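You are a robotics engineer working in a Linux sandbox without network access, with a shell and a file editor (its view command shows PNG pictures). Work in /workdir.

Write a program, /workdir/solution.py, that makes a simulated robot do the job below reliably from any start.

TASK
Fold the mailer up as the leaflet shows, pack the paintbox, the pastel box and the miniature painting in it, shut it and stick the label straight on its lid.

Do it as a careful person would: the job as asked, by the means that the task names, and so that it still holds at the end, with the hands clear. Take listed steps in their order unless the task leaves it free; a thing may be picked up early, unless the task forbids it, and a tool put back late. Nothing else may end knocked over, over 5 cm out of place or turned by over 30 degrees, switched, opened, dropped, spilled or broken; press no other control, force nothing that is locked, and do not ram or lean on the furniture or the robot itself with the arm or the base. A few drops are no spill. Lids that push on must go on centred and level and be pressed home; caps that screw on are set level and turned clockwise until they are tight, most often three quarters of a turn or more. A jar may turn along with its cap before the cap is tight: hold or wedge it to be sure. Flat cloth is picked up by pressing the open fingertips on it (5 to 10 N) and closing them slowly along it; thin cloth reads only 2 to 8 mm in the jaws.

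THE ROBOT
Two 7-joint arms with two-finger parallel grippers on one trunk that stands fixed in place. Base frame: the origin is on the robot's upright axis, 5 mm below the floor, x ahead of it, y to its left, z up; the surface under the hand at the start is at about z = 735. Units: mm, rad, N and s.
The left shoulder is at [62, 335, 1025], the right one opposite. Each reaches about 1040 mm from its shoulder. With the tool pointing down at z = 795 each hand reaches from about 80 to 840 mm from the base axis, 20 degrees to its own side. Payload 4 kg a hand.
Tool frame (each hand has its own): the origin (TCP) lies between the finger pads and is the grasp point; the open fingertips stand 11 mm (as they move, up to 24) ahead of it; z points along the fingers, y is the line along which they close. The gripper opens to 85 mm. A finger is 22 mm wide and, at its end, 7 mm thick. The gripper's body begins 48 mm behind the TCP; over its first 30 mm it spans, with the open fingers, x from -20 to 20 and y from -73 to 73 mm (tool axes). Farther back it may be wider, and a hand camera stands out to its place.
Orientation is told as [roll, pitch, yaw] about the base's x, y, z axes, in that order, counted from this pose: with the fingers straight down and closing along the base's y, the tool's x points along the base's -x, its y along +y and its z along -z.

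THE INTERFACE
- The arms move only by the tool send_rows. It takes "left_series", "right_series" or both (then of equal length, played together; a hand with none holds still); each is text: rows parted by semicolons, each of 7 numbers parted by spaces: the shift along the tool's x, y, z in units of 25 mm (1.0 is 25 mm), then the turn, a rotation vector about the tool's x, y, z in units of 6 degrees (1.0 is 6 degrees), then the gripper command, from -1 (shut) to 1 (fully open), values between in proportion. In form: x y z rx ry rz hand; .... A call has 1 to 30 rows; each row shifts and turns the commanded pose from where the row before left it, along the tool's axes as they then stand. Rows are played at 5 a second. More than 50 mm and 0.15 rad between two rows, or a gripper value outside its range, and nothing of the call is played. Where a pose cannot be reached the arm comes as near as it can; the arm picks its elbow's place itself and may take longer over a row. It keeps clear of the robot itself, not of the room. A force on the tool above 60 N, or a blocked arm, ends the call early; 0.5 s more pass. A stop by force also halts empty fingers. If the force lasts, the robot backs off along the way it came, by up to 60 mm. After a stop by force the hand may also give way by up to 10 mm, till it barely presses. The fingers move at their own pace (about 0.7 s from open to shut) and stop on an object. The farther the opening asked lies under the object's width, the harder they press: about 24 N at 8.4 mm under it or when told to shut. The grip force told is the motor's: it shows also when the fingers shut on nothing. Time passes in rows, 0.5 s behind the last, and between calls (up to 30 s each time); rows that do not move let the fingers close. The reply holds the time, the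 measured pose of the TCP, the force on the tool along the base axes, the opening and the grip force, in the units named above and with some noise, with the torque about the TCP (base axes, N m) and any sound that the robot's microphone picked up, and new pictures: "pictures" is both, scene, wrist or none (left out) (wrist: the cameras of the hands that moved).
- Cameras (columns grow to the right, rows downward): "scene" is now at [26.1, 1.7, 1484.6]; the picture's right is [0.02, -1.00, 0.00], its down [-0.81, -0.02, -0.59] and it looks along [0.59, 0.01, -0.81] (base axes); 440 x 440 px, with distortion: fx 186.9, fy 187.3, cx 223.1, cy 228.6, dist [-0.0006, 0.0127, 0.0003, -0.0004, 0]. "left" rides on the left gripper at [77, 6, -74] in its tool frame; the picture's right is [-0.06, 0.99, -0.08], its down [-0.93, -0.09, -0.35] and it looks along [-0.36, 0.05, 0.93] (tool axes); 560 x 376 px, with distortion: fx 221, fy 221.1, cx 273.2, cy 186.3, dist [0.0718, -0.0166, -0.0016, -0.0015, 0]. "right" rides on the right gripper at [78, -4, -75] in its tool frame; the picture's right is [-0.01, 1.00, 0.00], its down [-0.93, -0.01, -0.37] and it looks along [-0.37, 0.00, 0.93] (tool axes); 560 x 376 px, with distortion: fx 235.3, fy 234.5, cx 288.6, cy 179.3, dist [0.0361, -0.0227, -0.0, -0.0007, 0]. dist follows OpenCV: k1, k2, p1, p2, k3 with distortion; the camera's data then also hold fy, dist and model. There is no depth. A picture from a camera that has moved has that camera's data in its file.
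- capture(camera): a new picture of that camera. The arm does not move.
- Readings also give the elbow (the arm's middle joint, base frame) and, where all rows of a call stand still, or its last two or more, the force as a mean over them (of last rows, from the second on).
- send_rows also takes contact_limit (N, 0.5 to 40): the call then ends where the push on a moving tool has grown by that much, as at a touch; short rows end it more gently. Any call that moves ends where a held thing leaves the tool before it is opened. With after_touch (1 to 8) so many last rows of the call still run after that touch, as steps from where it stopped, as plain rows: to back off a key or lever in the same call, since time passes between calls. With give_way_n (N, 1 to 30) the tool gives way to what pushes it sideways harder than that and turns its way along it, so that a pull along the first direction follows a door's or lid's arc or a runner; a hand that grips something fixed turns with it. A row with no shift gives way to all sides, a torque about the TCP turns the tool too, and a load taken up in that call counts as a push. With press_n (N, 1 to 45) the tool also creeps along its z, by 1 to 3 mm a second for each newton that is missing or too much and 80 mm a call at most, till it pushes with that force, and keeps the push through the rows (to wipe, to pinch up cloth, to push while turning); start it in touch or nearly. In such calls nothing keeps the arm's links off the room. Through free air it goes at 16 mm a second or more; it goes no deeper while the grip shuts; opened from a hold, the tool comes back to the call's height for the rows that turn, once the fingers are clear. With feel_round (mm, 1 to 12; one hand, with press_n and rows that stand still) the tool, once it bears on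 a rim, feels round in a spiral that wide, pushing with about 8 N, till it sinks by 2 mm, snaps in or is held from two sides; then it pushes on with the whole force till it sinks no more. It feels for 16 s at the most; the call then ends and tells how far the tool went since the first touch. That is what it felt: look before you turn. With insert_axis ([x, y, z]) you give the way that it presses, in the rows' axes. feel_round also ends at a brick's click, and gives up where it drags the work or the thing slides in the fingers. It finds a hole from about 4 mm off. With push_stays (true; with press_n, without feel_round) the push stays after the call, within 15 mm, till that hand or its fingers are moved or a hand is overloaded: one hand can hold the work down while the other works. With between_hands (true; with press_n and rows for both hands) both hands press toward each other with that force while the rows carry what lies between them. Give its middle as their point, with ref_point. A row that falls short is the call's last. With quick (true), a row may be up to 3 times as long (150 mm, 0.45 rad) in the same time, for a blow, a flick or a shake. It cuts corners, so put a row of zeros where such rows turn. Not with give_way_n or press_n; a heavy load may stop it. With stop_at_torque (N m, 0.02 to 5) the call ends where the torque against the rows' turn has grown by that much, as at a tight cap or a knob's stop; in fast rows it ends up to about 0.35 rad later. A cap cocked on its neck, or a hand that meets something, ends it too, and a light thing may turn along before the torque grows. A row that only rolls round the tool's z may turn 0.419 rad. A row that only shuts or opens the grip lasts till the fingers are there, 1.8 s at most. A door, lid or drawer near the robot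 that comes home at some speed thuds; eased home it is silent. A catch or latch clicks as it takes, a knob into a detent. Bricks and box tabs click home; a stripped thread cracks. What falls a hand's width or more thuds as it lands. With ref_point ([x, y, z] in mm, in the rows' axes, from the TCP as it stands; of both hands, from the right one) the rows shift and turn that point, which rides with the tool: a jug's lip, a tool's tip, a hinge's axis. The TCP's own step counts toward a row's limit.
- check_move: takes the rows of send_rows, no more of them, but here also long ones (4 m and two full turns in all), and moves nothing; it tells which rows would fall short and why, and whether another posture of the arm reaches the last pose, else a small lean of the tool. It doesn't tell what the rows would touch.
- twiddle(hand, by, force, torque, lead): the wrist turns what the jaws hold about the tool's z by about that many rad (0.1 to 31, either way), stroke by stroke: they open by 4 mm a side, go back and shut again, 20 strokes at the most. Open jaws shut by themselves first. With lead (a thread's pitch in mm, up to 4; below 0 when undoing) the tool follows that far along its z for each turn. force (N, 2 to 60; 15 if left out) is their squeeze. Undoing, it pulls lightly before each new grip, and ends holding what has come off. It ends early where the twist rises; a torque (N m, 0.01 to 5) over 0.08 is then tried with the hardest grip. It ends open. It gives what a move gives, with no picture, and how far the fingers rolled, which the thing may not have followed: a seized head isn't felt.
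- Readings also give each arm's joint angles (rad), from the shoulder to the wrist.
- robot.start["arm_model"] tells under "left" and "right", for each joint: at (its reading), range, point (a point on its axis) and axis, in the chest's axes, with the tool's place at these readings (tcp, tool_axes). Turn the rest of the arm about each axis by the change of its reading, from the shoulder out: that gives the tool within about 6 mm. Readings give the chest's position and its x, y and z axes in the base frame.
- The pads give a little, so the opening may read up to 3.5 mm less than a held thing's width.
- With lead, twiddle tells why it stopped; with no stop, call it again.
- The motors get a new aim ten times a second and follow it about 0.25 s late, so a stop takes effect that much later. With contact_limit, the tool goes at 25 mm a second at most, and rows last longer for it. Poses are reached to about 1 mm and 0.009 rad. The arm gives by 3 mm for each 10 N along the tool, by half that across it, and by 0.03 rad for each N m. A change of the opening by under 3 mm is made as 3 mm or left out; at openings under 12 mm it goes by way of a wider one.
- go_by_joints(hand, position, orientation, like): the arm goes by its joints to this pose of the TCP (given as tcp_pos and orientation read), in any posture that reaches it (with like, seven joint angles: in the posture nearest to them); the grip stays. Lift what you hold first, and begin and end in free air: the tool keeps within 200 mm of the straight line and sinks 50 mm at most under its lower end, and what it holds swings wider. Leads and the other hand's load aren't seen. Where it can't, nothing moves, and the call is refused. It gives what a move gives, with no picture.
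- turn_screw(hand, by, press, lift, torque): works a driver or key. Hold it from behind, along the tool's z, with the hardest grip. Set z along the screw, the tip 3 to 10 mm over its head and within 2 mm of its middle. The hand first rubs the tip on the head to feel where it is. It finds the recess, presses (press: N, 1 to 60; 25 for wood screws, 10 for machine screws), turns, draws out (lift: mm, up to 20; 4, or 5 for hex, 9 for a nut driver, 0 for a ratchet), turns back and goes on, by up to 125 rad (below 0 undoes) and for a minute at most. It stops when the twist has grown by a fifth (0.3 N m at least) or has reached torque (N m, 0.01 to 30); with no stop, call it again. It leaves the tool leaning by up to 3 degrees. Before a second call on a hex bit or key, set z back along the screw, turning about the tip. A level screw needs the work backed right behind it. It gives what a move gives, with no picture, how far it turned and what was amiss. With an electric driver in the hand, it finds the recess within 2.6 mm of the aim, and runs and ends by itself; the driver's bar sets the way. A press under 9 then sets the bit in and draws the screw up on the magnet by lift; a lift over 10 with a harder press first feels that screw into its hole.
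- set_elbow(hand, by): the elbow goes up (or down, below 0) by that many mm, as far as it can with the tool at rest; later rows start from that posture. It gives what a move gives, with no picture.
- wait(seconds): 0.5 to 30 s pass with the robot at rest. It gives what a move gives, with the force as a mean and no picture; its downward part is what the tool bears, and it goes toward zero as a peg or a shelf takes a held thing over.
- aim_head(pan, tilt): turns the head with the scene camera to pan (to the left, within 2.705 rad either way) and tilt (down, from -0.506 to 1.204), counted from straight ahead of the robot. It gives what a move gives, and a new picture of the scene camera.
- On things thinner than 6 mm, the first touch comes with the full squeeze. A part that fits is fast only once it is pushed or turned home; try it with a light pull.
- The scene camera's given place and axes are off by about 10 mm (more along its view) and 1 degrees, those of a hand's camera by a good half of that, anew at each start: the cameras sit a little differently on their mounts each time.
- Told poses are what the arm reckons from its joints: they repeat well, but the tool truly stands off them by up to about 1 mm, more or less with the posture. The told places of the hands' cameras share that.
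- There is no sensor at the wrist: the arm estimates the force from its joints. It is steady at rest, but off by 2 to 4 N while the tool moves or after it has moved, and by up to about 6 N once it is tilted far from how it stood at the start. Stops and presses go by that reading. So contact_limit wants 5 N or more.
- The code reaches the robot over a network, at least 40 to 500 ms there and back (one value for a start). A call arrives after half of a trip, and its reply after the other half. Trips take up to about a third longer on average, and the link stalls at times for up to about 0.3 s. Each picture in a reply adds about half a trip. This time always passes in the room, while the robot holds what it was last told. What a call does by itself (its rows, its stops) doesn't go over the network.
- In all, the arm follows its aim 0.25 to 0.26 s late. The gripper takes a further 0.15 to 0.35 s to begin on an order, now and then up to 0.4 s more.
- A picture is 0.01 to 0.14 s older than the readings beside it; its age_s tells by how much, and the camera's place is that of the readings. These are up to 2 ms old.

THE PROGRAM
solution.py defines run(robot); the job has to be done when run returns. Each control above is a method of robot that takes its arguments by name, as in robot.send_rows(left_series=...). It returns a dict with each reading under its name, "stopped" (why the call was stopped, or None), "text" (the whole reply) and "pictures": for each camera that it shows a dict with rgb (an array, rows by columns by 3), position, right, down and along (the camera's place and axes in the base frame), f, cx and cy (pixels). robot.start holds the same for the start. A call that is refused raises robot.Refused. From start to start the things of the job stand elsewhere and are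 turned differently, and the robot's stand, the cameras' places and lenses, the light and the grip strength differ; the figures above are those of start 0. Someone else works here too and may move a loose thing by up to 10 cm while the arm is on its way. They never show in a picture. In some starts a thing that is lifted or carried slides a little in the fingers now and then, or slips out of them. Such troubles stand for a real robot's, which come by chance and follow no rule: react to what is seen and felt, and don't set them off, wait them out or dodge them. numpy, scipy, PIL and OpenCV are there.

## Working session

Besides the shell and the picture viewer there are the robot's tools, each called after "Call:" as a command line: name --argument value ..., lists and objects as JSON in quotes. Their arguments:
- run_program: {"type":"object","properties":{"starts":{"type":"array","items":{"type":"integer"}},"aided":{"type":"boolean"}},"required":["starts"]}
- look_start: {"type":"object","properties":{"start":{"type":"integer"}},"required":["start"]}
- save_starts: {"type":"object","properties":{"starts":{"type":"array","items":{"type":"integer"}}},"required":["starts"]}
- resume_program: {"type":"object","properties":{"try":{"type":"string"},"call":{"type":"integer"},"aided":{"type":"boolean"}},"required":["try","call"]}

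Start 0 reads:
t: 0.0
left_tcp_pos: [482.0, 402.6, 1045.5]
left_orientation: [-0.001, -0.002, -0.002]
left_force: [0.0, 0.0, 0.0]
left_wrist_torque: [0.0, 0.0, 0.0]
left_opening: 85.2
left_gripper_force: 0.1
left_joint angles: [0.332, 0.33, 0.709, 1.529, -0.22, 1.36, -2.745]
left_elbow: [194.9, 290.9, 1421.0]
right_tcp_pos: [458.7, -39.5, 989.0]
right_orientation: [0.0, 0.0, -0.005]
right_force: [0.0, 0.0, 0.0]
right_wrist_torque: [0.0, 0.0, 0.0]
right_opening: 85.2
right_gripper_force: 0.1
right_joint angles: [0.433, 0.504, -0.314, 1.401, 0.157, 1.258, 2.379]
right_elbow: [245.9, -251.1, 1393.9]
chest position: [0.1, 0.2, 1024.7]
chest axes: [[1.0, -0.0003, 0.0], [0.0003, 1.0, 0.0], [0.0, 0.0, 1.0]]
head pan, tilt: [0.021, 0.941]
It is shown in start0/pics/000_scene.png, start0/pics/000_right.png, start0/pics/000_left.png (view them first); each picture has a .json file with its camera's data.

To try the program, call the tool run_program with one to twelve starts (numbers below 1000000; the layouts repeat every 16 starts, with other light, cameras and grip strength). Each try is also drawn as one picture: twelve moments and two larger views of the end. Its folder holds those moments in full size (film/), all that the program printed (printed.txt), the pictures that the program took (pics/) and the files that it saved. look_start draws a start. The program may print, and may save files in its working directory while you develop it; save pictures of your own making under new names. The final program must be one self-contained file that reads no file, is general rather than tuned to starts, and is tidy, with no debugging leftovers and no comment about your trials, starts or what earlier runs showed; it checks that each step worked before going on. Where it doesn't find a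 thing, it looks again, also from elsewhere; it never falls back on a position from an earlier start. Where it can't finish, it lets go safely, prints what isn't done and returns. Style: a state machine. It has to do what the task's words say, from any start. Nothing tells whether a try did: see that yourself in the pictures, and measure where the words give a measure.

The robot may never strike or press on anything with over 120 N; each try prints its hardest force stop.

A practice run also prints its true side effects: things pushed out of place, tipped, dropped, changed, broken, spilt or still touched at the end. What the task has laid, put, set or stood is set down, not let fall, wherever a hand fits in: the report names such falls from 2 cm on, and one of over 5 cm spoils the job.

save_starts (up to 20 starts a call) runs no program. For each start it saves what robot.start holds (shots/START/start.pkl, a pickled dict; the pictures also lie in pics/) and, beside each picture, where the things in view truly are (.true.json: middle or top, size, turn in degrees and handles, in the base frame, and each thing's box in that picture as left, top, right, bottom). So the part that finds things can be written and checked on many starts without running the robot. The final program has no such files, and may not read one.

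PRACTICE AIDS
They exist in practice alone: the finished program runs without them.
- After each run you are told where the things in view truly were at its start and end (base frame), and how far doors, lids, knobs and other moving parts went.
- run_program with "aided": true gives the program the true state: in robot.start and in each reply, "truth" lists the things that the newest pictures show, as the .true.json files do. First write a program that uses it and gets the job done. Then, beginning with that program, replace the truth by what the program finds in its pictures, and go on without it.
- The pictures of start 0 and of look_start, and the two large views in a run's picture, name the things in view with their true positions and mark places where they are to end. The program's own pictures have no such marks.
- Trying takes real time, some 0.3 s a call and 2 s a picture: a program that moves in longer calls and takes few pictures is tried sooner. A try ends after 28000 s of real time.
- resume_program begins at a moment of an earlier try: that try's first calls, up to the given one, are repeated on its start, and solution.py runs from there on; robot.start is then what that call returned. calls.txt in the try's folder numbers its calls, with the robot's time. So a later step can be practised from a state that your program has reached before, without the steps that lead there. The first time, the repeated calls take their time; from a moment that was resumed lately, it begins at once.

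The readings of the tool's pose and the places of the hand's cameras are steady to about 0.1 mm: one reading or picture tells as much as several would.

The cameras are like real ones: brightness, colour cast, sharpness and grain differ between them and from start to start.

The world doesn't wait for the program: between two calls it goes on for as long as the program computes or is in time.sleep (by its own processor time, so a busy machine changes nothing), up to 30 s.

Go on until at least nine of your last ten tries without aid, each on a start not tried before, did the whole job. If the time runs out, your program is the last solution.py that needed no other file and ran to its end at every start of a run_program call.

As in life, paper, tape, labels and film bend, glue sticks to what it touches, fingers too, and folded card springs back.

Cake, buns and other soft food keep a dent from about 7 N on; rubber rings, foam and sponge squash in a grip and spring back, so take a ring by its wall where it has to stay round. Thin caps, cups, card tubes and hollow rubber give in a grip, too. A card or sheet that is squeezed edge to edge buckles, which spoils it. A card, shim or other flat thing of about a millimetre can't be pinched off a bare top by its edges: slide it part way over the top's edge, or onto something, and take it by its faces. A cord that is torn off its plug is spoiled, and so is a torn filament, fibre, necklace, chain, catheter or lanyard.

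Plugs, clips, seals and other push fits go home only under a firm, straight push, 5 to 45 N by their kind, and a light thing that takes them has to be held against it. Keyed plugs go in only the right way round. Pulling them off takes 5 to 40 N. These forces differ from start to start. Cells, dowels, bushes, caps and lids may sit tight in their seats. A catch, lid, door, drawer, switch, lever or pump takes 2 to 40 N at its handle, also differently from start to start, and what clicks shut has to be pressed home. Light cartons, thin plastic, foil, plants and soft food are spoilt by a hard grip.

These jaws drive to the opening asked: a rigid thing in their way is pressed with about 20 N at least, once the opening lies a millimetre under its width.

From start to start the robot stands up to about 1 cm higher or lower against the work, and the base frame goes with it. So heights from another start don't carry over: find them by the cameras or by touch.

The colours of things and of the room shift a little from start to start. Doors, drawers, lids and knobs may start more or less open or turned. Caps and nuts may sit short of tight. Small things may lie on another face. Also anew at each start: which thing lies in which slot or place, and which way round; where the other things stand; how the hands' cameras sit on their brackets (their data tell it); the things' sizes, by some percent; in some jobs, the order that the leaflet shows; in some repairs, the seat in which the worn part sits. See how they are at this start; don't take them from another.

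```bash
cd /workdir && ls -laR . | head -50 && cat start0/pics/*.json && nproc && free -g && python3 -c "import cv2, numpy, scipy; print(cv2.__version__, numpy.__version__, scipy.__version__)"; python3 --version; pip list 2>/dev/null
```

```text
.:
total 16
drwxr-xr-x  4 agent agent 4096 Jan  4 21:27 .
drwxr-xr-x 22 root  root  4096 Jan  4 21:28 ..
drwxr-xr-x  2 agent agent 4096 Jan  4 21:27 pics
drwxr-xr-x  3 agent agent 4096 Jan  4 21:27 start0

./pics:
total 8
drwxr-xr-x 2 agent agent 4096 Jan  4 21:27 .
drwxr-xr-x 4 agent agent 4096 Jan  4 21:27 ..

./start0:
total 12
drwxr-xr-x 3 agent agent 4096 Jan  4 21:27 .
drwxr-xr-x 4 agent agent 4096 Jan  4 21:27 ..
drwxr-xr-x 2 agent agent 4096 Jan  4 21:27 pics

./start0/pics:
total 928
drwxr-xr-x 2 agent agent   4096 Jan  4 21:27 .
drwxr-xr-x 3 agent agent   4096 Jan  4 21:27 ..
-rw-r--r-- 1 agent agent    273 Jan  1  1970 000_left.json
-rw-r--r-- 1 agent agent 321359 Jan  1  1970 000_left.png
-rw-r--r-- 1 agent agent    274 Jan  1  1970 000_right.json
-rw-r--r-- 1 agent agent 332550 Jan  1  1970 000_right.png
-rw-r--r-- 1 agent agent    271 Jan  1  1970 000_scene.json
-rw-r--r-- 1 agent agent 267880 Jan  1  1970 000_scene.png
{"position": [405.2, 408.8, 1119.8], "right": [0.0619, 0.995, 0.0774], "down": [0.9313, -0.0854, 0.3542], "along": [0.3591, 0.0503, -0.932], "f": 221.0, "cx": 273.2, "cy": 186.3, "fy": 221.1, "dist": [0.0718, -0.0166, -0.0016, -0.0015, 0], "model": "radial", "age_s": 0.04}{"position": [380.7, -40.8, 1063.8], "right": [0.0174, 0.9998, 0.0011], "down": [0.9285, -0.0166, 0.3708], "along": [0.3707, -0.0055, -0.9287], "f": 235.3, "cx": 288.6, "cy": 179.3, "fy": 234.5, "dist": [0.0361, -0.0227, -0.0, -0.0007, 0], "model": "radial", "age_s": 0.032}{"position": [26.1, 1.7, 1484.6], "right": [0.0208, -0.9998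, 0.0], "down": [-0.8078, -0.0168, -0.5892], "along": [0.5891, 0.0122, -0.808], "f": 186.9, "cx": 223.1, "cy": 228.6, "fy": 187.3, "dist": [-0.0006, 0.0127, 0.0003, -0.0004, 0], "model": "radial", "age_s": 0.049}2
               total        used        free      shared  buff/cache   available
Mem:               3           0           3           0           0           3
Swap:              0           0           0
4.12.0 2.3.5 1.16.1
Python 3.13.15
```

View /workdir/start0/pics/000_scene.png

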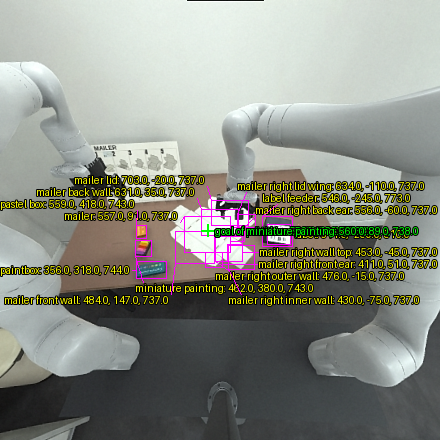

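View /workdir/start0/pics/000_right.png

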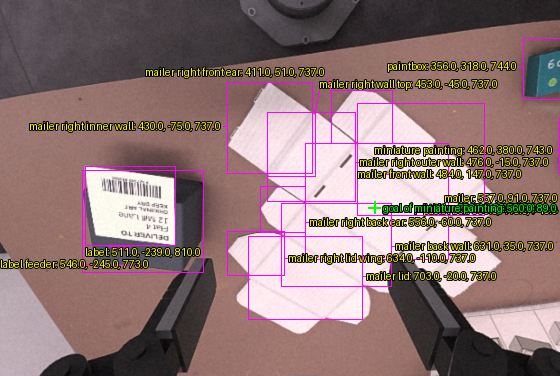

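View /workdir/start0/pics/000_left.png

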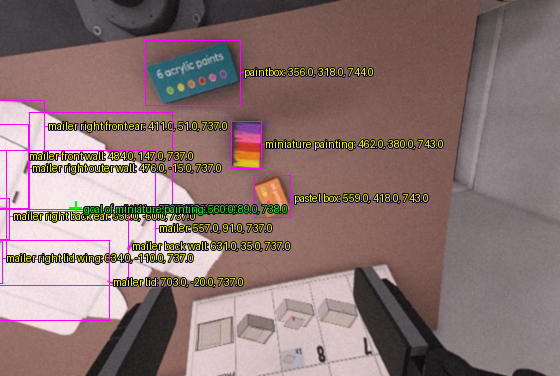

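Call:
save_starts --starts '[0,1,2,3,4,5,6,7,8,9,10,11,12,13,14,15]'

```text
shots/0: start.pkl, pics/000_scene.true.json, pics/000_right.true.json, pics/000_left.true.json
shots/1: start.pkl, pics/000_scene.true.json, pics/000_right.true.json, pics/000_left.true.json
shots/2: start.pkl, pics/000_scene.true.json, pics/000_right.true.json, pics/000_left.true.json
shots/3: start.pkl, pics/000_scene.true.json, pics/000_right.true.json, pics/000_left.true.json
shots/4: start.pkl, pics/000_scene.true.json, pics/000_right.true.json, pics/000_left.true.json
shots/5: start.pkl, pics/000_scene.true.json, pics/000_right.true.json, pics/000_left.true.json
shots/6: start.pkl, pics/000_scene.true.json, pics/000_right.true.json, pics/000_left.true.json
shots/7: start.pkl, pics/000_scene.true.json, pics/000_right.true.json, pics/000_left.true.json
shots/8: start.pkl, pics/000_scene.true.json, pics/000_right.true.json, pics/000_left.true.json
shots/9: start.pkl, pics/000_scene.true.json, pics/000_right.true.json, pics/000_left.true.json
shots/10: start.pkl, pics/000_scene.true.json, pics/000_right.true.json, pics/000_left.true.json
shots/11: start.pkl, pics/000_scene.true.json, pics/000_right.true.json, pics/000_left.true.json
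shots/12: start.pkl, pics/000_scene.true.json, pics/000_right.true.json, pics/000_left.true.json
shots/13: start.pkl, pics/000_scene.true.json, pics/000_right.true.json, pics/000_left.true.json
shots/14: start.pkl, pics/000_scene.true.json, pics/000_right.true.json, pics/000_left.true.json
shots/15: start.pkl, pics/000_scene.true.json, pics/000_right.true.json, pics/000_left.true.json
```

```bash
cd /workdir && ls -R shots/0; cat shots/0/pics/000_scene.true.json; echo; python3 -c "
import pickle
d=pickle.load(open('shots/0/start.pkl','rb'))
for k,v in d.items():
    if k=='pictures':
        for c,p in v.items(): print(c,{a:(b if a!='rgb' else b.shape) for a,b in p.items()})
    else: print(k,repr(v))
"
```

```text
shots/0:
pics
start.pkl

shots/0/pics:
000_left.json
000_left.png
000_left.true.json
000_right.json
000_right.png
000_right.true.json
000_scene.json
000_scene.png
000_scene.true.json
{"time_s": 0.0, "things": [{"name": "mailer", "centre": [557.0, 91.0, 737.0], "size": [196.0, 115.0, 3.0], "yaw": -127.0, "tilt": 0, "foot_top_z": [735.0, 738.0], "box": [184, 216, 230, 252]}, {"name": "paintbox", "centre": [356.0, 318.0, 744.0], "size": [118.0, 49.0, 17.0], "yaw": 103.0, "tilt": 0, "foot_top_z": [735.0, 752.0], "box": [136, 261, 166, 278]}, {"name": "mailer inside", "top": [560.0, 89.0, 738.0], "size": [152.0, 88.0], "yaw": -127.0}, {"name": "pastel box", "centre": [559.0, 418.0, 743.0], "size": [65.0, 45.0, 16.0], "yaw": 17.0, "tilt": 0, "foot_top_z": [735.0, 751.0], "box": [136, 225, 146, 238]}, {"name": "miniature painting", "centre": [462.0, 380.0, 743.0], "size": [72.0, 48.0, 15.0], "yaw": 172.0, "tilt": 0, "foot_top_z": [735.0, 750.0], "box": [135, 240, 151, 256]}, {"name": "label", "centre": [511.0, -239.0, 810.0], "size": [100.0, 95.0, 0.0], "yaw": -100.0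, "tilt": 0, "foot_top_z": [809.0, 811.0], "box": [267, 224, 290, 244]}, {"name": "mailer right wall top", "centre": [453.0, -45.0, 737.0], "moves": "turns", "axis": [-0.79, 0.61, 0.0], "pivot": [455.0, -43.0, 737.0], "now": 0.0, "shut_open": [90.0, 0.0], "box": [227, 244, 242, 261]}, {"name": "mailer right outer wall", "centre": [476.0, -15.0, 737.0], "moves": "turns", "axis": [-0.79, 0.61, 0.0], "pivot": [497.0, 13.0, 737.0], "now": -0.0, "shut_open": [90.0, 0.0], "box": [215, 236, 242, 261]}, {"name": "mailer right inner wall", "centre": [430.0, -75.0, 737.0], "handles": [[413.0, -97.0, 737.0]], "moves": "turns", "axis": [-0.79, 0.61, 0.0], "pivot": [451.0, -48.0, 737.0], "now": 0.0, "shut_open": [90.0, 0.0], "box": [228, 245, 254, 269]}, {"name": "mailer right back ear", "centre": [556.0, -60.0, 737.0], "handles": [[541.0, -73.0, 737.0]], "moves": "turns", "axis": [-0.79, 0.61, 0.0], "pivot": [573.0, -41.0, 737.0], "now": 0.0, "shut_open": [90.0, 0.0], "box": [230, 227, 244, 241]}, {"name": "mailer right front ear", "centre": [411.0, 51.0, 737.0], "handles": [[402.0, 33.0, 737.0]], "moves": "turns", "axis": [-0.79, 0.61, 0.0], "pivot": [425.0, 72.0, 737.0], "now": -0.0, "shut_open": [90.0, 0.0], "box": [205, 252, 222, 267]}, {"name": "label feeder", "centre": [546.0, -245.0, 773.0], "size": [120.0, 118.0, 75.0], "yaw": -100.0, "tilt": 0, "foot_top_z": [735.0, 810.0], "box": [262, 216, 292, 246]}, {"name": "mailer back wall", "centre": [631.0, 35.0, 737.0], "moves": "turns", "axis": [-0.61, -0.79, 0.0], "pivot": [603.0, 56.0, 737.0], "now": -0.0, "shut_open": [90.0, 0.0], "box": [201, 209, 238, 235]}, {"name": "mailer front wall", "centre": [484.0, 147.0, 737.0], "moves": "turns", "axis": [0.61, 0.79, 0.0], "pivot": [511.0, 126.0, 737.0], "now": 0.0, "shut_open": [90.0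, 0.0], "box": [175, 231, 214, 263]}, {"name": "mailer right lid wing", "centre": [634.0, -110.0, 737.0], "handles": [[626.0, -138.0, 737.0]], "moves": "turns", "axis": [-0.79, 0.61, 0.0], "pivot": [649.0, -88.0, 737.0], "now": 0.0, "shut_open": [90.0, 0.0], "box": [237, 214, 255, 227]}, {"name": "mailer lid", "centre": [703.0, -20.0, 737.0], "moves": "turns", "axis": [-0.61, -0.79, 0.0], "pivot": [658.0, 14.0, 737.0], "now": -0.0, "shut_open": [90.0, 0.0], "box": [211, 200, 248, 225]}]}
stopped None
text 't: 0.0\nleft_tcp_pos: [482.0, 402.6, 1045.5]\nleft_orientation: [-0.001, -0.002, -0.002]\nleft_force: [0.0, 0.0, 0.0]\nleft_wrist_torque: [0.0, 0.0, 0.0]\nleft_opening: 85.2\nleft_gripper_force: 0.1\nleft_joint angles: [0.332, 0.33, 0.709, 1.529, -0.22, 1.36, -2.745]\nleft_elbow: [194.9, 290.9, 1421.0]\nright_tcp_pos: [458.7, -39.5, 989.0]\nright_orientation: [0.0, 0.0, -0.005]\nright_force: [0.0, 0.0, 0.0]\nright_wrist_torque: [0.0, 0.0, 0.0]\nright_opening: 85.2\nright_gripper_force: 0.1\nright_joint angles: [0.433, 0.504, -0.314, 1.401, 0.157, 1.258, 2.379]\nright_elbow: [245.9, -251.1, 1393.9]\nchest position: [0.1, 0.2, 1024.7]\nchest axes: [[1.0, -0.0003, 0.0], [0.0003, 1.0, 0.0], [0.0, 0.0, 1.0]]\nhead pan, tilt: [0.021, 0.941]'
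t 0.0
left_tcp_pos [482.0, 402.6, 1045.5]
left_orientation [-0.001, -0.002, -0.002]
left_force [0.0, 0.0, 0.0]
left_wrist_torque [0.0, 0.0, 0.0]
left_opening 85.2
left_gripper_force 0.1
left_joint angles [0.332, 0.33, 0.709, 1.529, -0.22, 1.36, -2.745]
left_elbow [194.9, 290.9, 1421.0]
right_tcp_pos [458.7, -39.5, 989.0]
right_orientation [0.0, 0.0, -0.005]
right_force [0.0, 0.0, 0.0]
right_wrist_torque [0.0, 0.0, 0.0]
right_opening 85.2
right_gripper_force 0.1
right_joint angles [0.433, 0.504, -0.314, 1.401, 0.157, 1.258, 2.379]
right_elbow [245.9, -251.1, 1393.9]
chest position [0.1, 0.2, 1024.7]
chest axes [[1.0, -0.0003, 0.0], [0.0003, 1.0, 0.0], [0.0, 0.0, 1.0]]
head pan, tilt [0.021, 0.941]
scene {'position': array([  26.1,    1.7, 1484.6]), 'right': array([ 0.0208, -0.9998,  0.    ]), 'down': array([-0.8078, -0.0168, -0.5892]), 'along': array([ 0.5891,  0.0122, -0.808 ]), 'f': 186.9, 'cx': 223.1, 'cy': 228.6, 'fy': 187.3, 'dist': array([-0.0006,  0.0127,  0.0003, -0.0004,  0.    ]), 'model': 'radial', 'age_s': 0.049, 'rgb': (440, 440, 3)}
right {'position': array([ 380.7,  -40.8, 1063.8]), 'right': array([0.0174, 0.9998, 0.0011]), 'down': array([ 0.9285, -0.0166,  0.3708]), 'along': array([ 0.3707, -0.0055, -0.9287]), 'f': 235.3, 'cx': 288.6, 'cy': 179.3, 'fy': 234.5, 'dist': array([ 0.0361, -0.0227, -0.    , -0.0007,  0.    ]), 'model': 'radial', 'age_s': 0.032, 'rgb': (376, 560, 3)}
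left {'position': array([ 405.2,  408.8, 1119.8]), 'right': array([0.0619, 0.995 , 0.0774]), 'down': array([ 0.9313, -0.0854,  0.3542]), 'along': array([ 0.3591,  0.0503, -0.932 ]), 'f': 221.0, 'cx': 273.2, 'cy': 186.3, 'fy': 221.1, 'dist': array([ 0.0718, -0.0166, -0.0016, -0.0015,  0.    ]), 'model': 'radial', 'age_s': 0.04, 'rgb': (376, 560, 3)}
arm_model {'left': {'at': [0.33161, 0.33074, 0.70878, 1.52978, -0.21991, 1.35996, -2.74488], 'range': [[-3.05433, 3.05433], [-2.19911, 2.19911], [-3.05433, 3.05433], [0.03491, 2.53073], [-3.05433, 3.05433], [-2.04204, 2.04204], [-3.05433, 3.05433]], 'point': [[60.0, 330.0, -128.4], [61.8, 335.1, 0.0], [128.4, 318.9, 199.0], [195.1, 290.8, 396.6], [385.4, 363.5, 352.0], [481.1, 403.3, 330.0], [481.6, 402.9, 162.6]], 'axis': [[0.0, 0.0, -1.0], [0.3255, 0.9455, 0.0], [0.307, -0.1057, 0.9458], [-0.335, 0.9182, 0.2114], [0.9027, 0.377, -0.2075], [-0.3859, 0.9226, -0.0022], [0.0026, -0.0013, -1.0]], 'slides': [False, False, False, False, False, False, False], 'tcp': [482.0, 402.7, 20.5], 'tool_axes': [[-1.0, 0.0006, -0.0026], [0.0006, 1.0, -0.0013], [0.0026, -0.0013, -1.0]]}, 'right': {'at': [0.43319, 0.50492, -0.31346, 1.40167, 0.15673, 1.25891, 2.37888], 'range': [[-3.05433, 3.05433], [-2.19911, 2.19911], [-3.05433, 3.05433], [0.03491, 2.53073], [-3.05433, 3.05433], [-2.04204, 2.04204], [-3.05433, 3.05433]], 'point': [[60.0, -330.0, -128.4], [62.3, -334.9, 0.0], [157.3, -297.9, 184.1], [245.6, -250.4, 369.2], [385.5, -109.2, 306.3], [458.6, -39.8, 273.8], [458.5, -39.5, 106.4]], 'axis': [[0.0, 0.0, 1.0], [-0.4197, 0.9077, 0.0], [-0.4391, -0.2031, -0.8752], [-0.6443, 0.7501, 0.1492], [-0.6912, -0.6546, 0.3063], [-0.6875, 0.7262, 0.0006], [0.0001, -0.0008, 1.0]], 'slides': [False, False, False, False, False, False, False], 'tcp': [458.5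, -39.4, -35.7], 'tool_axes': [[-1.0, 0.0048, 0.0001], [0.0048, 1.0, 0.0008], [-0.0001, 0.0008, -1.0]]}}
```

```bash
cd /workdir && cat > t1.py <<'E'
import json,pickle,numpy as np,cv2
ims=[]
for s in range(16):
    th={}
    for c in ['scene','left','right']:
        for t in json.load(open(f'shots/{s}/pics/000_{c}.true.json'))['things']: th[t['name']]=t
    d=pickle.load(open(f'shots/{s}/start.pkl','rb'))
    print('==',s,d['left_tcp_pos'],d['right_tcp_pos'],d['left_orientation'],d['right_orientation'],d['head pan, tilt'])
    for n,t in th.items():
        if 'moves' not in t: print('  ',n,t.get('centre',t.get('top')),t.get('size'),t.get('yaw'),t.get('tilt'),t.get('foot_top_z'))
    print('   ',[n for n,t in th.items() if 'moves' in t])
    ims.append(d['pictures']['scene']['rgb'])
g=np.vstack([np.hstack([im[100:340,20:420] for im in ims[i*4:i*4+4]]) for i in range(4)])
cv2.imwrite('pics/all_scene.png',g[:,:,::-1])
E
python3 t1.py
```

```text
== 0 [482.0, 402.6, 1045.5] [458.7, -39.5, 989.0] [-0.001, -0.002, -0.002] [0.0, 0.0, -0.005] [0.021, 0.941]
   mailer [557.0, 91.0, 737.0] [196.0, 115.0, 3.0] -127.0 0 [735.0, 738.0]
   paintbox [356.0, 318.0, 744.0] [118.0, 49.0, 17.0] 103.0 0 [735.0, 752.0]
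   mailer inside [560.0, 89.0, 738.0] [152.0, 88.0] -127.0 None None
   pastel box [559.0, 418.0, 743.0] [65.0, 45.0, 16.0] 17.0 0 [735.0, 751.0]
   miniature painting [462.0, 380.0, 743.0] [72.0, 48.0, 15.0] 172.0 0 [735.0, 750.0]
   label [511.0, -239.0, 810.0] [100.0, 95.0, 0.0] -100.0 0 [809.0, 811.0]
   label feeder [546.0, -245.0, 773.0] [120.0, 118.0, 75.0] -100.0 0 [735.0, 810.0]
    ['mailer right wall top', 'mailer right outer wall', 'mailer right inner wall', 'mailer right back ear', 'mailer right front ear', 'mailer back wall', 'mailer front wall', 'mailer right lid wing', 'mailer lid']
== 1 [531.8, 111.7, 1025.6] [457.8, -292.9, 1045.2] [0.0, 0.0, 0.0] [0.0, 0.0, -0.002] [-0.267, 0.874]
   mailer [604.0, -268.0, 725.0] [196.0, 115.0, 3.0] 83.0 0 [723.0, 726.0]
   paintbox [571.0, 197.0, 731.0] [102.0, 43.0, 16.0] -72.0 0 [723.0, 739.0]
   mailer inside [600.0, -267.0, 726.0] [152.0, 88.0] 83.0 None None
   pastel box [598.0, 55.0, 732.0] [71.0, 49.0, 16.0] 107.0 0 [723.0, 740.0]
   miniature painting [460.0, 154.0, 731.0] [74.0, 50.0, 15.0] 58.0 0 [723.0, 738.0]
   label [379.0, -497.0, 798.0] [100.0, 95.0, 0.0] -107.0 0 [798.0, 799.0]
   label feeder [413.0, -507.0, 761.0] [120.0, 118.0, 75.0] -107.0 0 [723.0, 798.0]
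    ['mailer lid', 'mailer back wall', 'mailer left lid wing', 'mailer left back ear', 'mailer tuck flap', 'mailer right lid wing', 'mailer right inner wall', 'mailer left outer wall', 'mailer right back ear']
== 2 [439.1, 472.3, 1070.9] [372.9, 50.8, 992.7] [0.0, 0.0, 0.0] [0.0, 0.0, 0.0] [0.347, 0.941]
   mailer [590.0, 252.0, 733.0] [196.0, 115.0, 3.0] -180.0 0 [731.0, 734.0]
   paintbox [557.0, 462.0, 739.0] [109.0, 46.0, 15.0] 157.0 0 [731.0, 746.0]
   mailer inside [590.0, 248.0, 734.0] [152.0, 88.0] -180.0 None None
   pastel box [395.0, 534.0, 740.0] [70.0, 48.0, 17.0] -127.0 0 [731.0, 748.0]
   miniature painting [398.0, 388.0, 740.0] [79.0, 53.0, 17.0] -76.0 0 [731.0, 748.0]
   label [476.0, -143.0, 806.0] [100.0, 95.0, 0.0] -75.0 0 [805.0, 807.0]
   label feeder [511.0, -134.0, 769.0] [120.0, 118.0, 75.0] -75.0 0 [731.0, 806.0]
    ['mailer right lid wing', 'mailer right back ear', 'mailer right inner wall', 'mailer right wall top', 'mailer right outer wall', 'mailer lid', 'mailer tuck flap', 'mailer back wall', 'mailer right front ear']
== 3 [484.4, 473.7, 1000.9] [376.2, -7.3, 1016.6] [0.0, 0.0, 0.0] [0.002, 0.0, 0.002] [0.119, 1.084]
   mailer [561.0, 174.0, 723.0] [196.0, 115.0, 3.0] -163.0 0 [722.0, 725.0]
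   paintbox [544.0, 476.0, 730.0] [118.0, 49.0, 15.0] 152.0 0 [722.0, 737.0]
   mailer inside [562.0, 170.0, 725.0] [152.0, 88.0] -163.0 None None
   pastel box [413.0, 433.0, 731.0] [68.0, 47.0, 17.0] 105.0 0 [722.0, 739.0]
   miniature painting [598.0, 377.0, 729.0] [80.0, 54.0, 15.0] -157.0 0 [722.0, 737.0]
   label [653.0, -235.0, 797.0] [100.0, 95.0, 0.0] -75.0 0 [796.0, 798.0]
    ['mailer right back ear', 'mailer right inner wall', 'mailer right lid wing', 'mailer right wall top', 'mailer right outer wall', 'mailer front wall', 'mailer left front ear', 'mailer back wall', 'mailer right front ear', 'mailer lid']
== 4 [485.5, 574.7, 989.0] [370.2, 66.1, 1040.7] [0.002, 0.0, 0.002] [0.0, 0.0, 0.002] [0.243, 1.115]
   mailer [439.0, 205.0, 722.0] [196.0, 115.0, 3.0] -91.0 0 [720.0, 723.0]
   paintbox [556.0, 453.0, 728.0] [106.0, 44.0, 16.0] 136.0 0 [720.0, 736.0]
   mailer inside [443.0, 205.0, 723.0] [152.0, 88.0] -91.0 None None
   pastel box [394.0, 545.0, 728.0] [65.0, 45.0, 16.0] 140.0 0 [720.0, 736.0]
   miniature painting [306.0, 395.0, 728.0] [75.0, 50.0, 15.0] 142.0 0 [720.0, 735.0]
   label [600.0, -216.0, 795.0] [100.0, 95.0, 0.0] -78.0 0 [794.0, 796.0]
   leaflet [791.0, 553.0, 853.0] [420.0, 193.0, 265.0] -78.0 0 [720.0, 985.0]
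    ['mailer left inner wall', 'mailer right front ear', 'mailer right outer wall', 'mailer right wall top', 'mailer right inner wall', 'mailer left wall top', 'mailer front wall', 'mailer right back ear', 'mailer left outer wall']
== 5 [506.3, 417.4, 992.1] [447.0, -108.2, 1034.5] [0.0, -0.002, 0.0] [0.002, 0.0, 0.0] [0.054, 0.972]
   mailer [535.0, 22.0, 739.0] [196.0, 115.0, 3.0] -95.0 0 [737.0, 740.0]
   paintbox [368.0, 270.0, 745.0] [103.0, 43.0, 15.0] 91.0 0 [737.0, 752.0]
   mailer inside [539.0, 21.0, 740.0] [152.0, 88.0] -95.0 None None
   pastel box [536.0, 298.0, 745.0] [71.0, 49.0, 16.0] -179.0 0 [737.0, 753.0]
   miniature painting [442.0, 503.0, 745.0] [75.0, 50.0, 16.0] 52.0 0 [737.0, 753.0]
   label [305.0, -342.0, 812.0] [100.0, 95.0, 0.0] -97.0 0 [811.0, 813.0]
   leaflet [791.0, 429.0, 870.0] [420.0, 193.0, 265.0] -88.0 0 [737.0, 1003.0]
    ['mailer right front ear', 'mailer right outer wall', 'mailer right wall top', 'mailer right inner wall', 'mailer left inner wall', 'mailer front wall', 'mailer right back ear', 'mailer left wall top', 'mailer back wall']
== 6 [452.4, 302.0, 1053.1] [522.8, -148.6, 999.8] [0.0, -0.001, 0.002] [0.0, 0.0, -0.002] [0.166, 1.047]
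   mailer [544.0, -17.0, 722.0] [196.0, 115.0, 3.0] 30.0 0 [721.0, 724.0]
   paintbox [325.0, 456.0, 729.0] [117.0, 49.0, 17.0] 131.0 0 [721.0, 738.0]
   mailer inside [542.0, -13.0, 724.0] [152.0, 88.0] 30.0 None None
   pastel box [488.0, 319.0, 728.0] [69.0, 48.0, 15.0] 54.0 0 [721.0, 736.0]
   miniature painting [631.0, 293.0, 729.0] [75.0, 51.0, 17.0] -132.0 0 [721.0, 737.0]
   label [312.0, -288.0, 796.0] [100.0, 95.0, 0.0] -116.0 0 [795.0, 797.0]
   label feeder [344.0, -303.0, 758.0] [120.0, 118.0, 75.0] -116.0 0 [721.0, 796.0]
    ['mailer left front ear', 'mailer front wall', 'mailer left outer wall', 'mailer left wall top', 'mailer left inner wall', 'mailer left back ear', 'mailer tuck flap', 'mailer right front ear', 'mailer back wall']
== 7 [517.3, 167.4, 1013.9] [422.8, -181.3, 1068.6] [0.0, 0.0, 0.002] [0.002, -0.002, 0.0] [-0.213, 1.15]
   mailer [411.0, -88.0, 730.0] [196.0, 115.0, 3.0] -134.0 0 [728.0, 731.0]
   paintbox [462.0, 171.0, 736.0] [111.0, 46.0, 15.0] 9.0 0 [728.0, 744.0]
   mailer inside [414.0, -91.0, 731.0] [152.0, 88.0] -134.0 None None
   pastel box [421.0, 272.0, 736.0] [71.0, 49.0, 16.0] 104.0 0 [728.0, 744.0]
   miniature painting [624.0, 126.0, 736.0] [75.0, 50.0, 16.0] -55.0 0 [728.0, 744.0]
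   label [409.0, -492.0, 803.0] [100.0, 95.0, 0.0] -88.0 0 [802.0, 804.0]
    ['mailer left inner wall', 'mailer left wall top', 'mailer left front ear', 'mailer left outer wall', 'mailer back wall', 'mailer right back ear', 'mailer right outer wall', 'mailer right lid wing', 'mailer lid', 'mailer right wall top']
== 8 [501.9, 210.0, 1053.2] [499.6, -214.4, 1060.1] [-0.002, -0.003, 0.0] [0.0, -0.002, -0.002] [0.005, 0.951]
   mailer [593.0, -53.0, 729.0] [196.0, 115.0, 3.0] 77.0 0 [728.0, 731.0]
   paintbox [591.0, 326.0, 736.0] [114.0, 48.0, 16.0] 116.0 0 [728.0, 744.0]
   mailer inside [589.0, -52.0, 731.0] [152.0, 88.0] 77.0 None None
   pastel box [499.0, 313.0, 736.0] [67.0, 46.0, 16.0] 12.0 0 [728.0, 744.0]
   miniature painting [400.0, 242.0, 736.0] [72.0, 48.0, 17.0] -96.0 0 [728.0, 745.0]
   label [569.0, -365.0, 803.0] [100.0, 95.0, 0.0] -92.0 0 [802.0, 804.0]
   label feeder [605.0, -366.0, 765.0] [120.0, 118.0, 75.0] -92.0 0 [728.0, 803.0]
    ['mailer left wall top', 'mailer left inner wall', 'mailer left back ear', 'mailer left outer wall', 'mailer right lid wing', 'mailer right back ear', 'mailer right inner wall', 'mailer left lid wing', 'mailer right wall top']
== 9 [515.7, 170.7, 998.2] [483.8, -247.8, 1037.3] [0.0, 0.0, 0.0] [0.0, 0.0, -0.002] [-0.25, 1.091]
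   mailer [438.0, -150.0, 732.0] [196.0, 115.0, 3.0] -93.0 0 [731.0, 734.0]
   paintbox [631.0, 302.0, 739.0] [116.0, 49.0, 17.0] -5.0 0 [731.0, 748.0]
   mailer inside [442.0, -150.0, 734.0] [152.0, 88.0] -93.0 None None
   pastel box [715.0, 213.0, 739.0] [66.0, 45.0, 17.0] -106.0 0 [731.0, 748.0]
   miniature painting [696.0, 71.0, 738.0] [81.0, 55.0, 15.0] 165.0 0 [731.0, 746.0]
   label [471.0, -498.0, 806.0] [100.0, 95.0, 0.0] -88.0 0 [805.0, 807.0]
    ['mailer left inner wall', 'mailer right back ear', 'mailer right outer wall', 'mailer left wall top', 'mailer right wall top', 'mailer back wall', 'mailer right inner wall', 'mailer left outer wall', 'mailer right lid wing', 'mailer left back ear']
== 10 [482.1, 345.0, 1035.0] [528.4, -127.5, 994.7] [0.0, 0.0, 0.002] [0.0, 0.0, 0.0] [-0.005, 1.025]
   mailer [509.0, -21.0, 725.0] [196.0, 115.0, 3.0] -126.0 0 [724.0, 727.0]
   paintbox [496.0, 319.0, 732.0] [105.0, 44.0, 15.0] 173.0 0 [724.0, 739.0]
   mailer inside [513.0, -23.0, 727.0] [152.0, 88.0] -126.0 None None
   pastel box [610.0, 398.0, 731.0] [71.0, 49.0, 15.0] 58.0 0 [724.0, 739.0]
   miniature painting [427.0, 216.0, 732.0] [80.0, 54.0, 16.0] 166.0 0 [724.0, 739.0]
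   label [702.0, -356.0, 799.0] [100.0, 95.0, 0.0] -75.0 0 [798.0, 800.0]
    ['mailer right back ear', 'mailer back wall', 'mailer right outer wall', 'mailer right lid wing', 'mailer right wall top', 'mailer lid', 'mailer right inner wall', 'mailer right front ear', 'mailer front wall', 'mailer left back ear']
== 11 [447.3, 109.7, 1040.1] [460.8, -288.8, 1076.8] [0.0, -0.004, 0.0] [0.002, 0.0, -0.002] [-0.389, 0.883]
   mailer [428.0, -232.0, 741.0] [196.0, 115.0, 3.0] 30.0 0 [740.0, 743.0]
   paintbox [681.0, 187.0, 748.0] [107.0, 45.0, 16.0] -80.0 0 [740.0, 756.0]
   mailer inside [426.0, -229.0, 743.0] [152.0, 88.0] 30.0 None None
   pastel box [644.0, 45.0, 748.0] [68.0, 47.0, 16.0] -7.0 0 [740.0, 756.0]
   miniature painting [436.0, 155.0, 748.0] [72.0, 48.0, 16.0] -22.0 0 [740.0, 756.0]
   label [259.0, -492.0, 815.0] [100.0, 95.0, 0.0] -109.0 0 [814.0, 816.0]
    ['mailer right lid wing', 'mailer front wall', 'mailer tuck flap', 'mailer left front ear', 'mailer right front ear', 'mailer right back ear', 'mailer lid', 'mailer left outer wall', 'mailer right outer wall', 'mailer back wall']
== 12 [520.7, 348.9, 965.3] [517.4, -165.0, 970.3] [0.0, 0.002, 0.0] [0.0, 0.002, 0.002] [0.016, 0.862]
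   mailer [565.0, -97.0, 725.0] [196.0, 115.0, 3.0] 19.0 0 [723.0, 726.0]
   paintbox [393.0, 423.0, 732.0] [116.0, 48.0, 17.0] 73.0 0 [723.0, 740.0]
   mailer inside [564.0, -93.0, 726.0] [152.0, 88.0] 19.0 None None
   pastel box [631.0, 289.0, 731.0] [72.0, 49.0, 15.0] 127.0 0 [723.0, 738.0]
   miniature painting [520.0, 314.0, 731.0] [76.0, 51.0, 16.0] -115.0 0 [723.0, 739.0]
   label [497.0, -370.0, 798.0] [100.0, 95.0, 0.0] -59.0 0 [797.0, 799.0]
   label feeder [527.0, -351.0, 761.0] [120.0, 118.0, 75.0] -59.0 0 [723.0, 798.0]
    ['mailer left front ear', 'mailer front wall', 'mailer left outer wall', 'mailer left wall top', 'mailer left back ear', 'mailer left inner wall', 'mailer back wall', 'mailer tuck flap', 'mailer right front ear']
== 13 [581.8, 381.6, 978.6] [502.1, -208.8, 1029.7] [0.0, -0.002, -0.002] [0.0, -0.002, -0.002] [0.04, 0.979]
   mailer [481.0, -44.0, 729.0] [196.0, 115.0, 3.0] -90.0 0 [728.0, 731.0]
   paintbox [386.0, 335.0, 735.0] [115.0, 48.0, 15.0] 157.0 0 [728.0, 743.0]
   mailer inside [485.0, -44.0, 731.0] [152.0, 88.0] -90.0 None None
   pastel box [543.0, 290.0, 736.0] [65.0, 45.0, 16.0] 163.0 0 [728.0, 744.0]
   miniature painting [665.0, 156.0, 735.0] [72.0, 48.0, 15.0] -76.0 0 [728.0, 743.0]
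   label [646.0, -337.0, 803.0] [100.0, 95.0, 0.0] -49.0 0 [802.0, 804.0]
   leaflet [825.0, 358.0, 860.0] [420.0, 193.0, 265.0] -90.0 0 [728.0, 993.0]
   label feeder [673.0, -314.0, 765.0] [120.0, 118.0, 75.0] -49.0 0 [728.0, 803.0]
    ['mailer right wall top', 'mailer right outer wall', 'mailer right inner wall', 'mailer right back ear', 'mailer right front ear', 'mailer left inner wall', 'mailer right lid wing', 'mailer back wall']
== 14 [451.9, 301.6, 1064.8] [456.6, -54.8, 969.3] [-0.002, 0.0, 0.002] [0.0, 0.0, 0.0] [0.058, 1.035]
   mailer [499.0, 38.0, 731.0] [196.0, 115.0, 3.0] -89.0 0 [729.0, 732.0]
   paintbox [554.0, 481.0, 737.0] [105.0, 44.0, 16.0] 165.0 0 [729.0, 745.0]
   mailer inside [503.0, 38.0, 732.0] [152.0, 88.0] -89.0 None None
   pastel box [639.0, 267.0, 737.0] [69.0, 47.0, 15.0] 90.0 0 [729.0, 744.0]
   miniature painting [419.0, 342.0, 738.0] [71.0, 48.0, 17.0] 105.0 0 [729.0, 746.0]
   label [488.0, -299.0, 804.0] [100.0, 95.0, 0.0] -98.0 0 [803.0, 805.0]
   label feeder [523.0, -304.0, 767.0] [120.0, 118.0, 75.0] -98.0 0 [729.0, 804.0]
    ['mailer right front ear', 'mailer right outer wall', 'mailer right wall top', 'mailer front wall', 'mailer right inner wall', 'mailer right back ear', 'mailer back wall', 'mailer left front ear', 'mailer right lid wing']
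== 15 [548.5, 303.7, 988.7] [455.0, -66.7, 1071.5] [0.0, 0.0, 0.0] [0.0, 0.0, 0.0] [-0.04, 1.096]
   mailer [397.0, -26.0, 728.0] [196.0, 115.0, 3.0] -89.0 0 [726.0, 729.0]
   paintbox [585.0, 221.0, 734.0] [116.0, 49.0, 15.0] -107.0 0 [726.0, 742.0]
   mailer inside [401.0, -26.0, 729.0] [152.0, 88.0] -89.0 None None
   pastel box [474.0, 366.0, 734.0] [74.0, 51.0, 16.0] -70.0 0 [726.0, 742.0]
   miniature painting [643.0, 422.0, 735.0] [80.0, 54.0, 17.0] 37.0 0 [726.0, 744.0]
   label [447.0, -392.0, 801.0] [100.0, 95.0, 0.0] -101.0 0 [800.0, 802.0]
   leaflet [837.0, 313.0, 859.0] [420.0, 193.0, 265.0] -89.0 0 [726.0, 992.0]
    ['mailer left inner wall', 'mailer left lid wing', 'mailer left back ear', 'mailer left wall top', 'mailer back wall', 'mailer right back ear', 'mailer right outer wall', 'mailer left outer wall', 'mailer lid']
```

View /workdir/pics/all_scene.png

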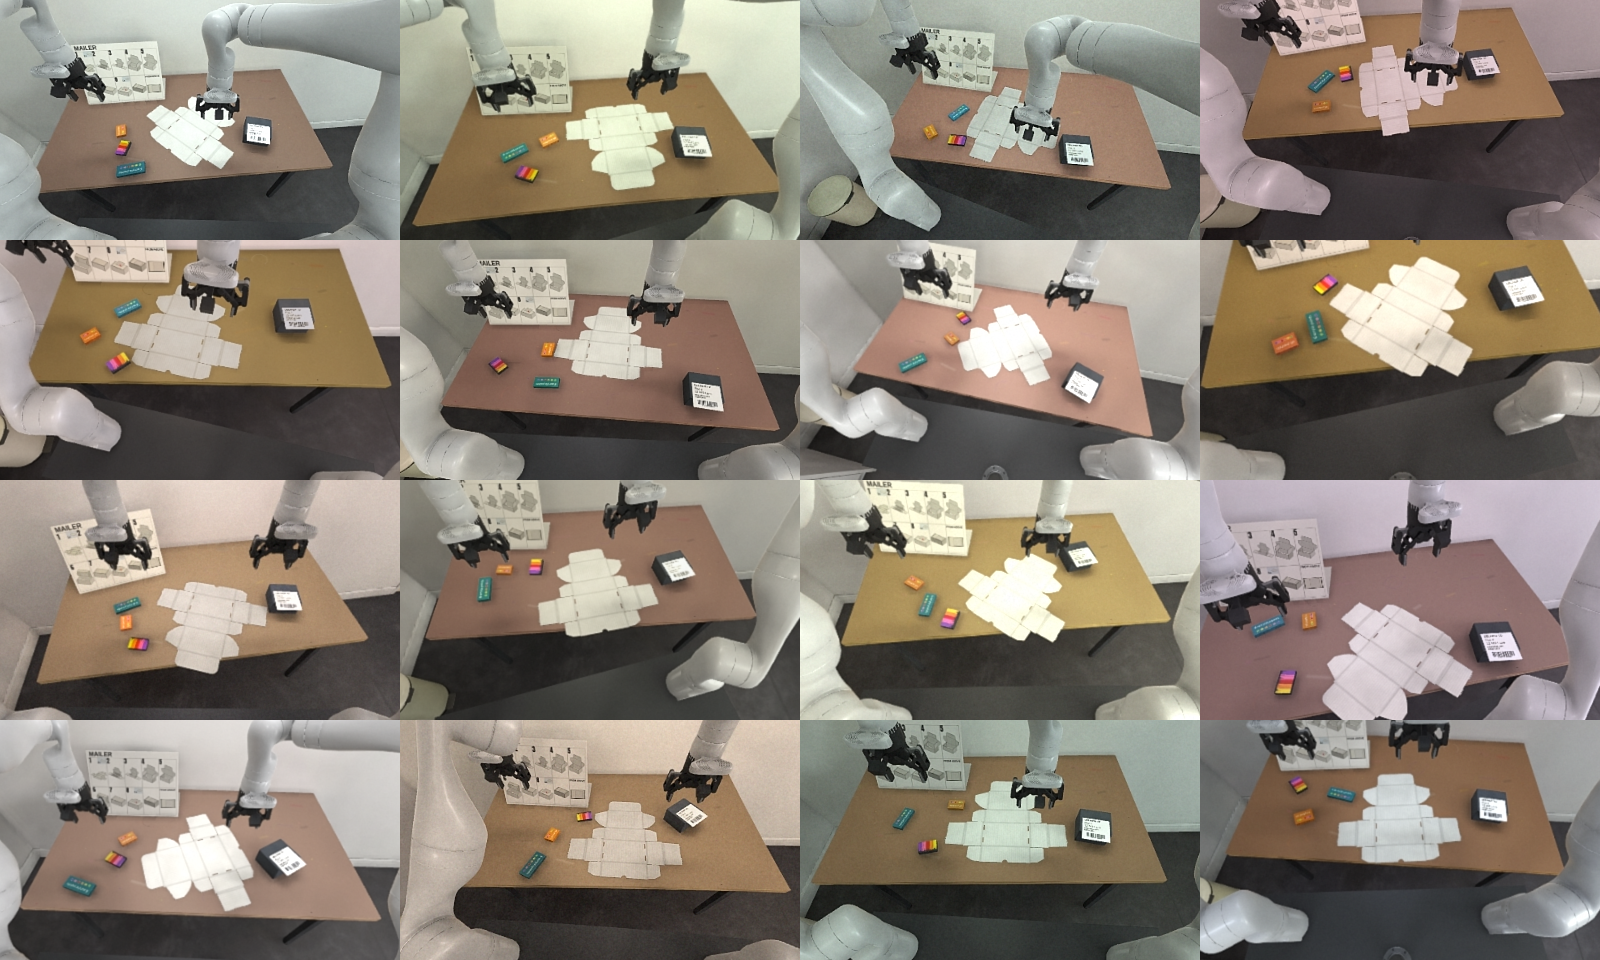

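```bash
cd /workdir && mkdir -p dev && cat > dev/lib0.py <<'E'
import numpy as np, cv2, pickle, json, time
from scipy.spatial.transform import Rotation as Rot, Slerp
R0 = np.diag([-1., 1., -1.])
def ori2R(o): return Rot.from_euler('xyz', o).as_matrix() @ R0
def R2ori(R): return Rot.from_matrix(R @ R0.T).as_euler('xyz')
def unit(v): v=np.asarray(v,float); return v/np.linalg.norm(v)
def frame(z, x):
    z=unit(z); x=np.asarray(x,float); x=unit(x-z*(x@z)); return np.column_stack([x,np.cross(z,x),z])
class Bot:
    def __init__(s, robot):
        s.r=robot; s.last=robot.start; s.grip={h:robot.start[h+'_opening'] for h in ('left','right')}
    def pose(s,h): return np.array(s.last[h+'_tcp_pos'],float), ori2R(s.last[h+'_orientation'])
    def move(s,h,p=None,R=None,g=None,step=40,rstep=0.13,**kw):
        p0,Ra=s.pose(h)
        p=p0 if p is None else np.asarray(p,float); R=Ra if R is None else R
        if g is not None: s.grip[h]=g
        rv=Rot.from_matrix(Ra.T@R).as_rotvec()
        n=int(max(1,np.ceil(np.linalg.norm(p-p0)/step),np.ceil(np.linalg.norm(rv)/rstep)))
        rows=[]
        for i in range(n):
            Ri=Ra@Rot.from_rotvec(rv*i/n).as_matrix()
            d=Ri.T@(p-p0)/n/25; r=rv/n/np.radians(6)
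            rows.append(' '.join('%.5f'%v for v in (*d,*r,np.clip(s.grip[h]/42.5-1,-1,1))))
        for k in range(0,n,30):
            s.last=s.r.send_rows(**{h+'_series':';'.join(rows[k:k+30])},**kw)
            if s.last['stopped']: print('stopped',s.last['stopped']); break
        return s.last
    def snap(s,cam,name):
        r=s.r.capture(camera=cam); pickle.dump(r,open(name+'.pkl','wb')); return r
E
cat dev/lib0.py > solution.py; cat >> solution.py <<'E'
def run(robot):
    b=Bot(robot)
    print([m for m in dir(robot) if not m.startswith('_')])
    # leaflet at 825,358
    z=unit([1,0,-0.75])
    r=b.move('left',[620,358,1000],frame(z,[-1,0,-1])); print(r['text'])
    r=b.snap('left','leaf'); print(r['text']); print(r.keys())
    b.move('left',[660,460,950],frame(z,[-1,0,-1])); b.snap('left','leaf1')
    b.move('left',[660,260,950],frame(z,[-1,0,-1])); b.snap('left','leaf2')
    b.move('left',[500,400,1050],R0)
    Rv=frame([-0.37,0,-0.93],[-1,0,0])
    b.move('right',[560,-44,1000],Rv); b.snap('right','m0')
    b.move('right',[520,-180,880],Rv); b.snap('right','m1')
    b.move('right',[520,60,880],Rv); b.snap('right','m2')
    b.move('right',[680,-44,880],Rv); b.snap('right','m3')
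    b.move('right',[660,-337,930],Rv); b.snap('right','f0')
    b.snap('scene','sc')
    b.move('right',[520,-400,930],R0); b.snap('right','f1')
    b.move('right',[520,-400,800],R0); b.snap('right','f2')
E
```

```text
(no output)
```

Call:
run_program --starts '[13]' --aided true

```text
start 13: the program ran to its end; ended at 36 s after 22 calls; force stops 0; side effects: none; picture: runs/002_start13/film.png
truly, at the start (base frame, mm): mailer middle [481.0, -44.0, 729.0], turned -90.0 degrees; paintbox middle [386.0, 335.0, 735.0], turned 157.0 degrees; mailer inside top [485.0, -44.0, 731.0], turned -90.0 degrees; pastel box middle [543.0, 290.0, 736.0], turned 163.0 degrees; miniature painting middle [665.0, 156.0, 735.0], turned -76.0 degrees; label middle [646.0, -337.0, 803.0], turned -49.0 degrees; leaflet middle [825.0, 358.0, 860.0], turned -90.0 degrees; mailer right wall top middle [481.0, -215.0, 729.0], turned to 0.0 degrees (shut 90.0, open 0.0); mailer right outer wall middle [481.0, -177.0, 729.0], turned to -0.0 degrees (shut 90.0, open 0.0); mailer right inner wall middle [481.0, -253.0, 729.0], turned to 0.0 degrees (shut 90.0, open 0.0); mailer right back ear middle [572.0, -164.0, 729.0], turned to 0.0 degrees (shut 90.0, open 0.0); mailer right front ear middle [390.0, -164.0, 729.0], turned to -0.0 degrees (shut 90.0, open 0.0); label feeder middle [673.0, -314.0, 765.0], turned -49.0 degrees; mailer left inner wall middle [481.0, 166.0, 729.0], turned to 0.0 degrees (shut 90.0, open 0.0); mailer right lid wing middle [664.0, -156.0, 729.0], turned to 0.0 degrees (shut 90.0, open 0.0); mailer back wall middle [574.0, -43.0, 729.0], turned to -0.0 degrees (shut 90.0, open 0.0)
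truly, at the end (base frame, mm): mailer middle [481.0, -44.0, 729.0], turned -90.0 degrees; paintbox middle [386.0, 335.0, 735.0], turned 157.0 degrees; mailer inside top [485.0, -44.0, 731.0], turned -90.0 degrees; pastel box middle [543.0, 290.0, 736.0], turned 163.0 degrees; miniature painting middle [665.0, 156.0, 735.0], turned -76.0 degrees; label middle [646.0, -337.0, 803.0], turned -49.0 degrees; mailer right inner wall middle [481.0, -253.0, 729.0], turned to 0.0 degrees (shut 90.0, open 0.0); label feeder middle [673.0, -314.0, 765.0], turned -49.0 degrees; mailer right wall top middle [481.0, -215.0, 729.0], turned to 0.0 degrees (shut 90.0, open 0.0); mailer right outer wall middle [481.0, -177.0, 729.0], turned to -0.0 degrees (shut 90.0, open 0.0); mailer right back ear middle [572.0, -164.0, 729.0], turned to 0.0 degrees (shut 90.0, open 0.0); mailer right front ear middle [390.0, -164.0, 729.0], turned to -0.0 degrees (shut 90.0, open 0.0); mailer right lid wing middle [664.0, -156.0, 729.0], turned to 0.0 degrees (shut 90.0, open 0.0); mailer back wall middle [574.0, -43.0, 729.0], turned to -0.0 degrees (shut 90.0, open 0.0); mailer front wall middle [389.0, -44.0, 729.0], turned to 0.0 degrees (shut 90.0, open 0.0); mailer lid middle [664.0, -43.0, 729.0], turned to -0.0 degrees (shut 90.0, open 0.0)
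truly, parts that move: mailer right wall top turns from 90 (shut) to 0 (open) degrees: 0 at the start, 0 to 0 on the way, 0 at the end; mailer right outer wall turns from 90 (shut) to 0 (open) degrees: -0 at the start, -0 to -0 on the way, -0 at the end; mailer right inner wall turns from 90 (shut) to 0 (open) degrees: 0 at the start, 0 to 0 on the way, 0 at the end; mailer right back ear turns from 90 (shut) to 0 (open) degrees: 0 at the start, 0 to 0 on the way, 0 at the end; mailer right front ear turns from 90 (shut) to 0 (open) degrees: -0 at the start, -0 to -0 on the way, -0 at the end; mailer left inner wall turns from 90 (shut) to 0 (open) degrees: 0 at the start, 0 to 0 on the way, 0 at the end; mailer right lid wing turns from 90 (shut) to 0 (open) degrees: 0 at the start, 0 to 0 on the way, 0 at the end; mailer back wall turns from 90 (shut) to 0 (open) degrees: -0 at the start, -0 to -0 on the way, -0 at the end
['Refused', 'start']
t: 3.1
left_tcp_pos: [619.6, 358.3, 1000.5]
left_orientation: [0.002, -0.922, -0.004]
left_force: [-1.7, 3.4, -1.1]
left_wrist_torque: [-0.48, -0.34, -0.68]
left_opening: 85.2
left_gripper_force: 0.0
left_joint angles: [0.653, 0.374, 0.96, 2.201, -2.129, 0.471, -1.049]
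left_elbow: [191.1, 239.9, 1415.1]
right_tcp_pos: [502.2, -208.7, 1029.7]
right_orientation: [0.0, -0.002, -0.002]
right_force: [0.0, 0.2, -0.2]
right_wrist_torque: [0.05, 0.18, 0.04]
right_opening: 85.2
right_gripper_force: 0.1
right_joint angles: [-0.351, 0.576, -1.056, 1.424, 0.501, 1.426, 2.436]
right_elbow: [268.0, -415.1, 1381.0]
left joints allow a turn about the tool's z of: [5.061, -2.967]
chest position: [0.2, -0.0, 1024.7]
chest axes: [[1.0, 0.0, 0.0], [0.0, 1.0, 0.0], [0.0, 0.0, 1.0]]
head pan, tilt: [0.04, 0.979]
taken
dict_keys(['stopped', 'text', 'taken', 'truth', 'pictures'])
```

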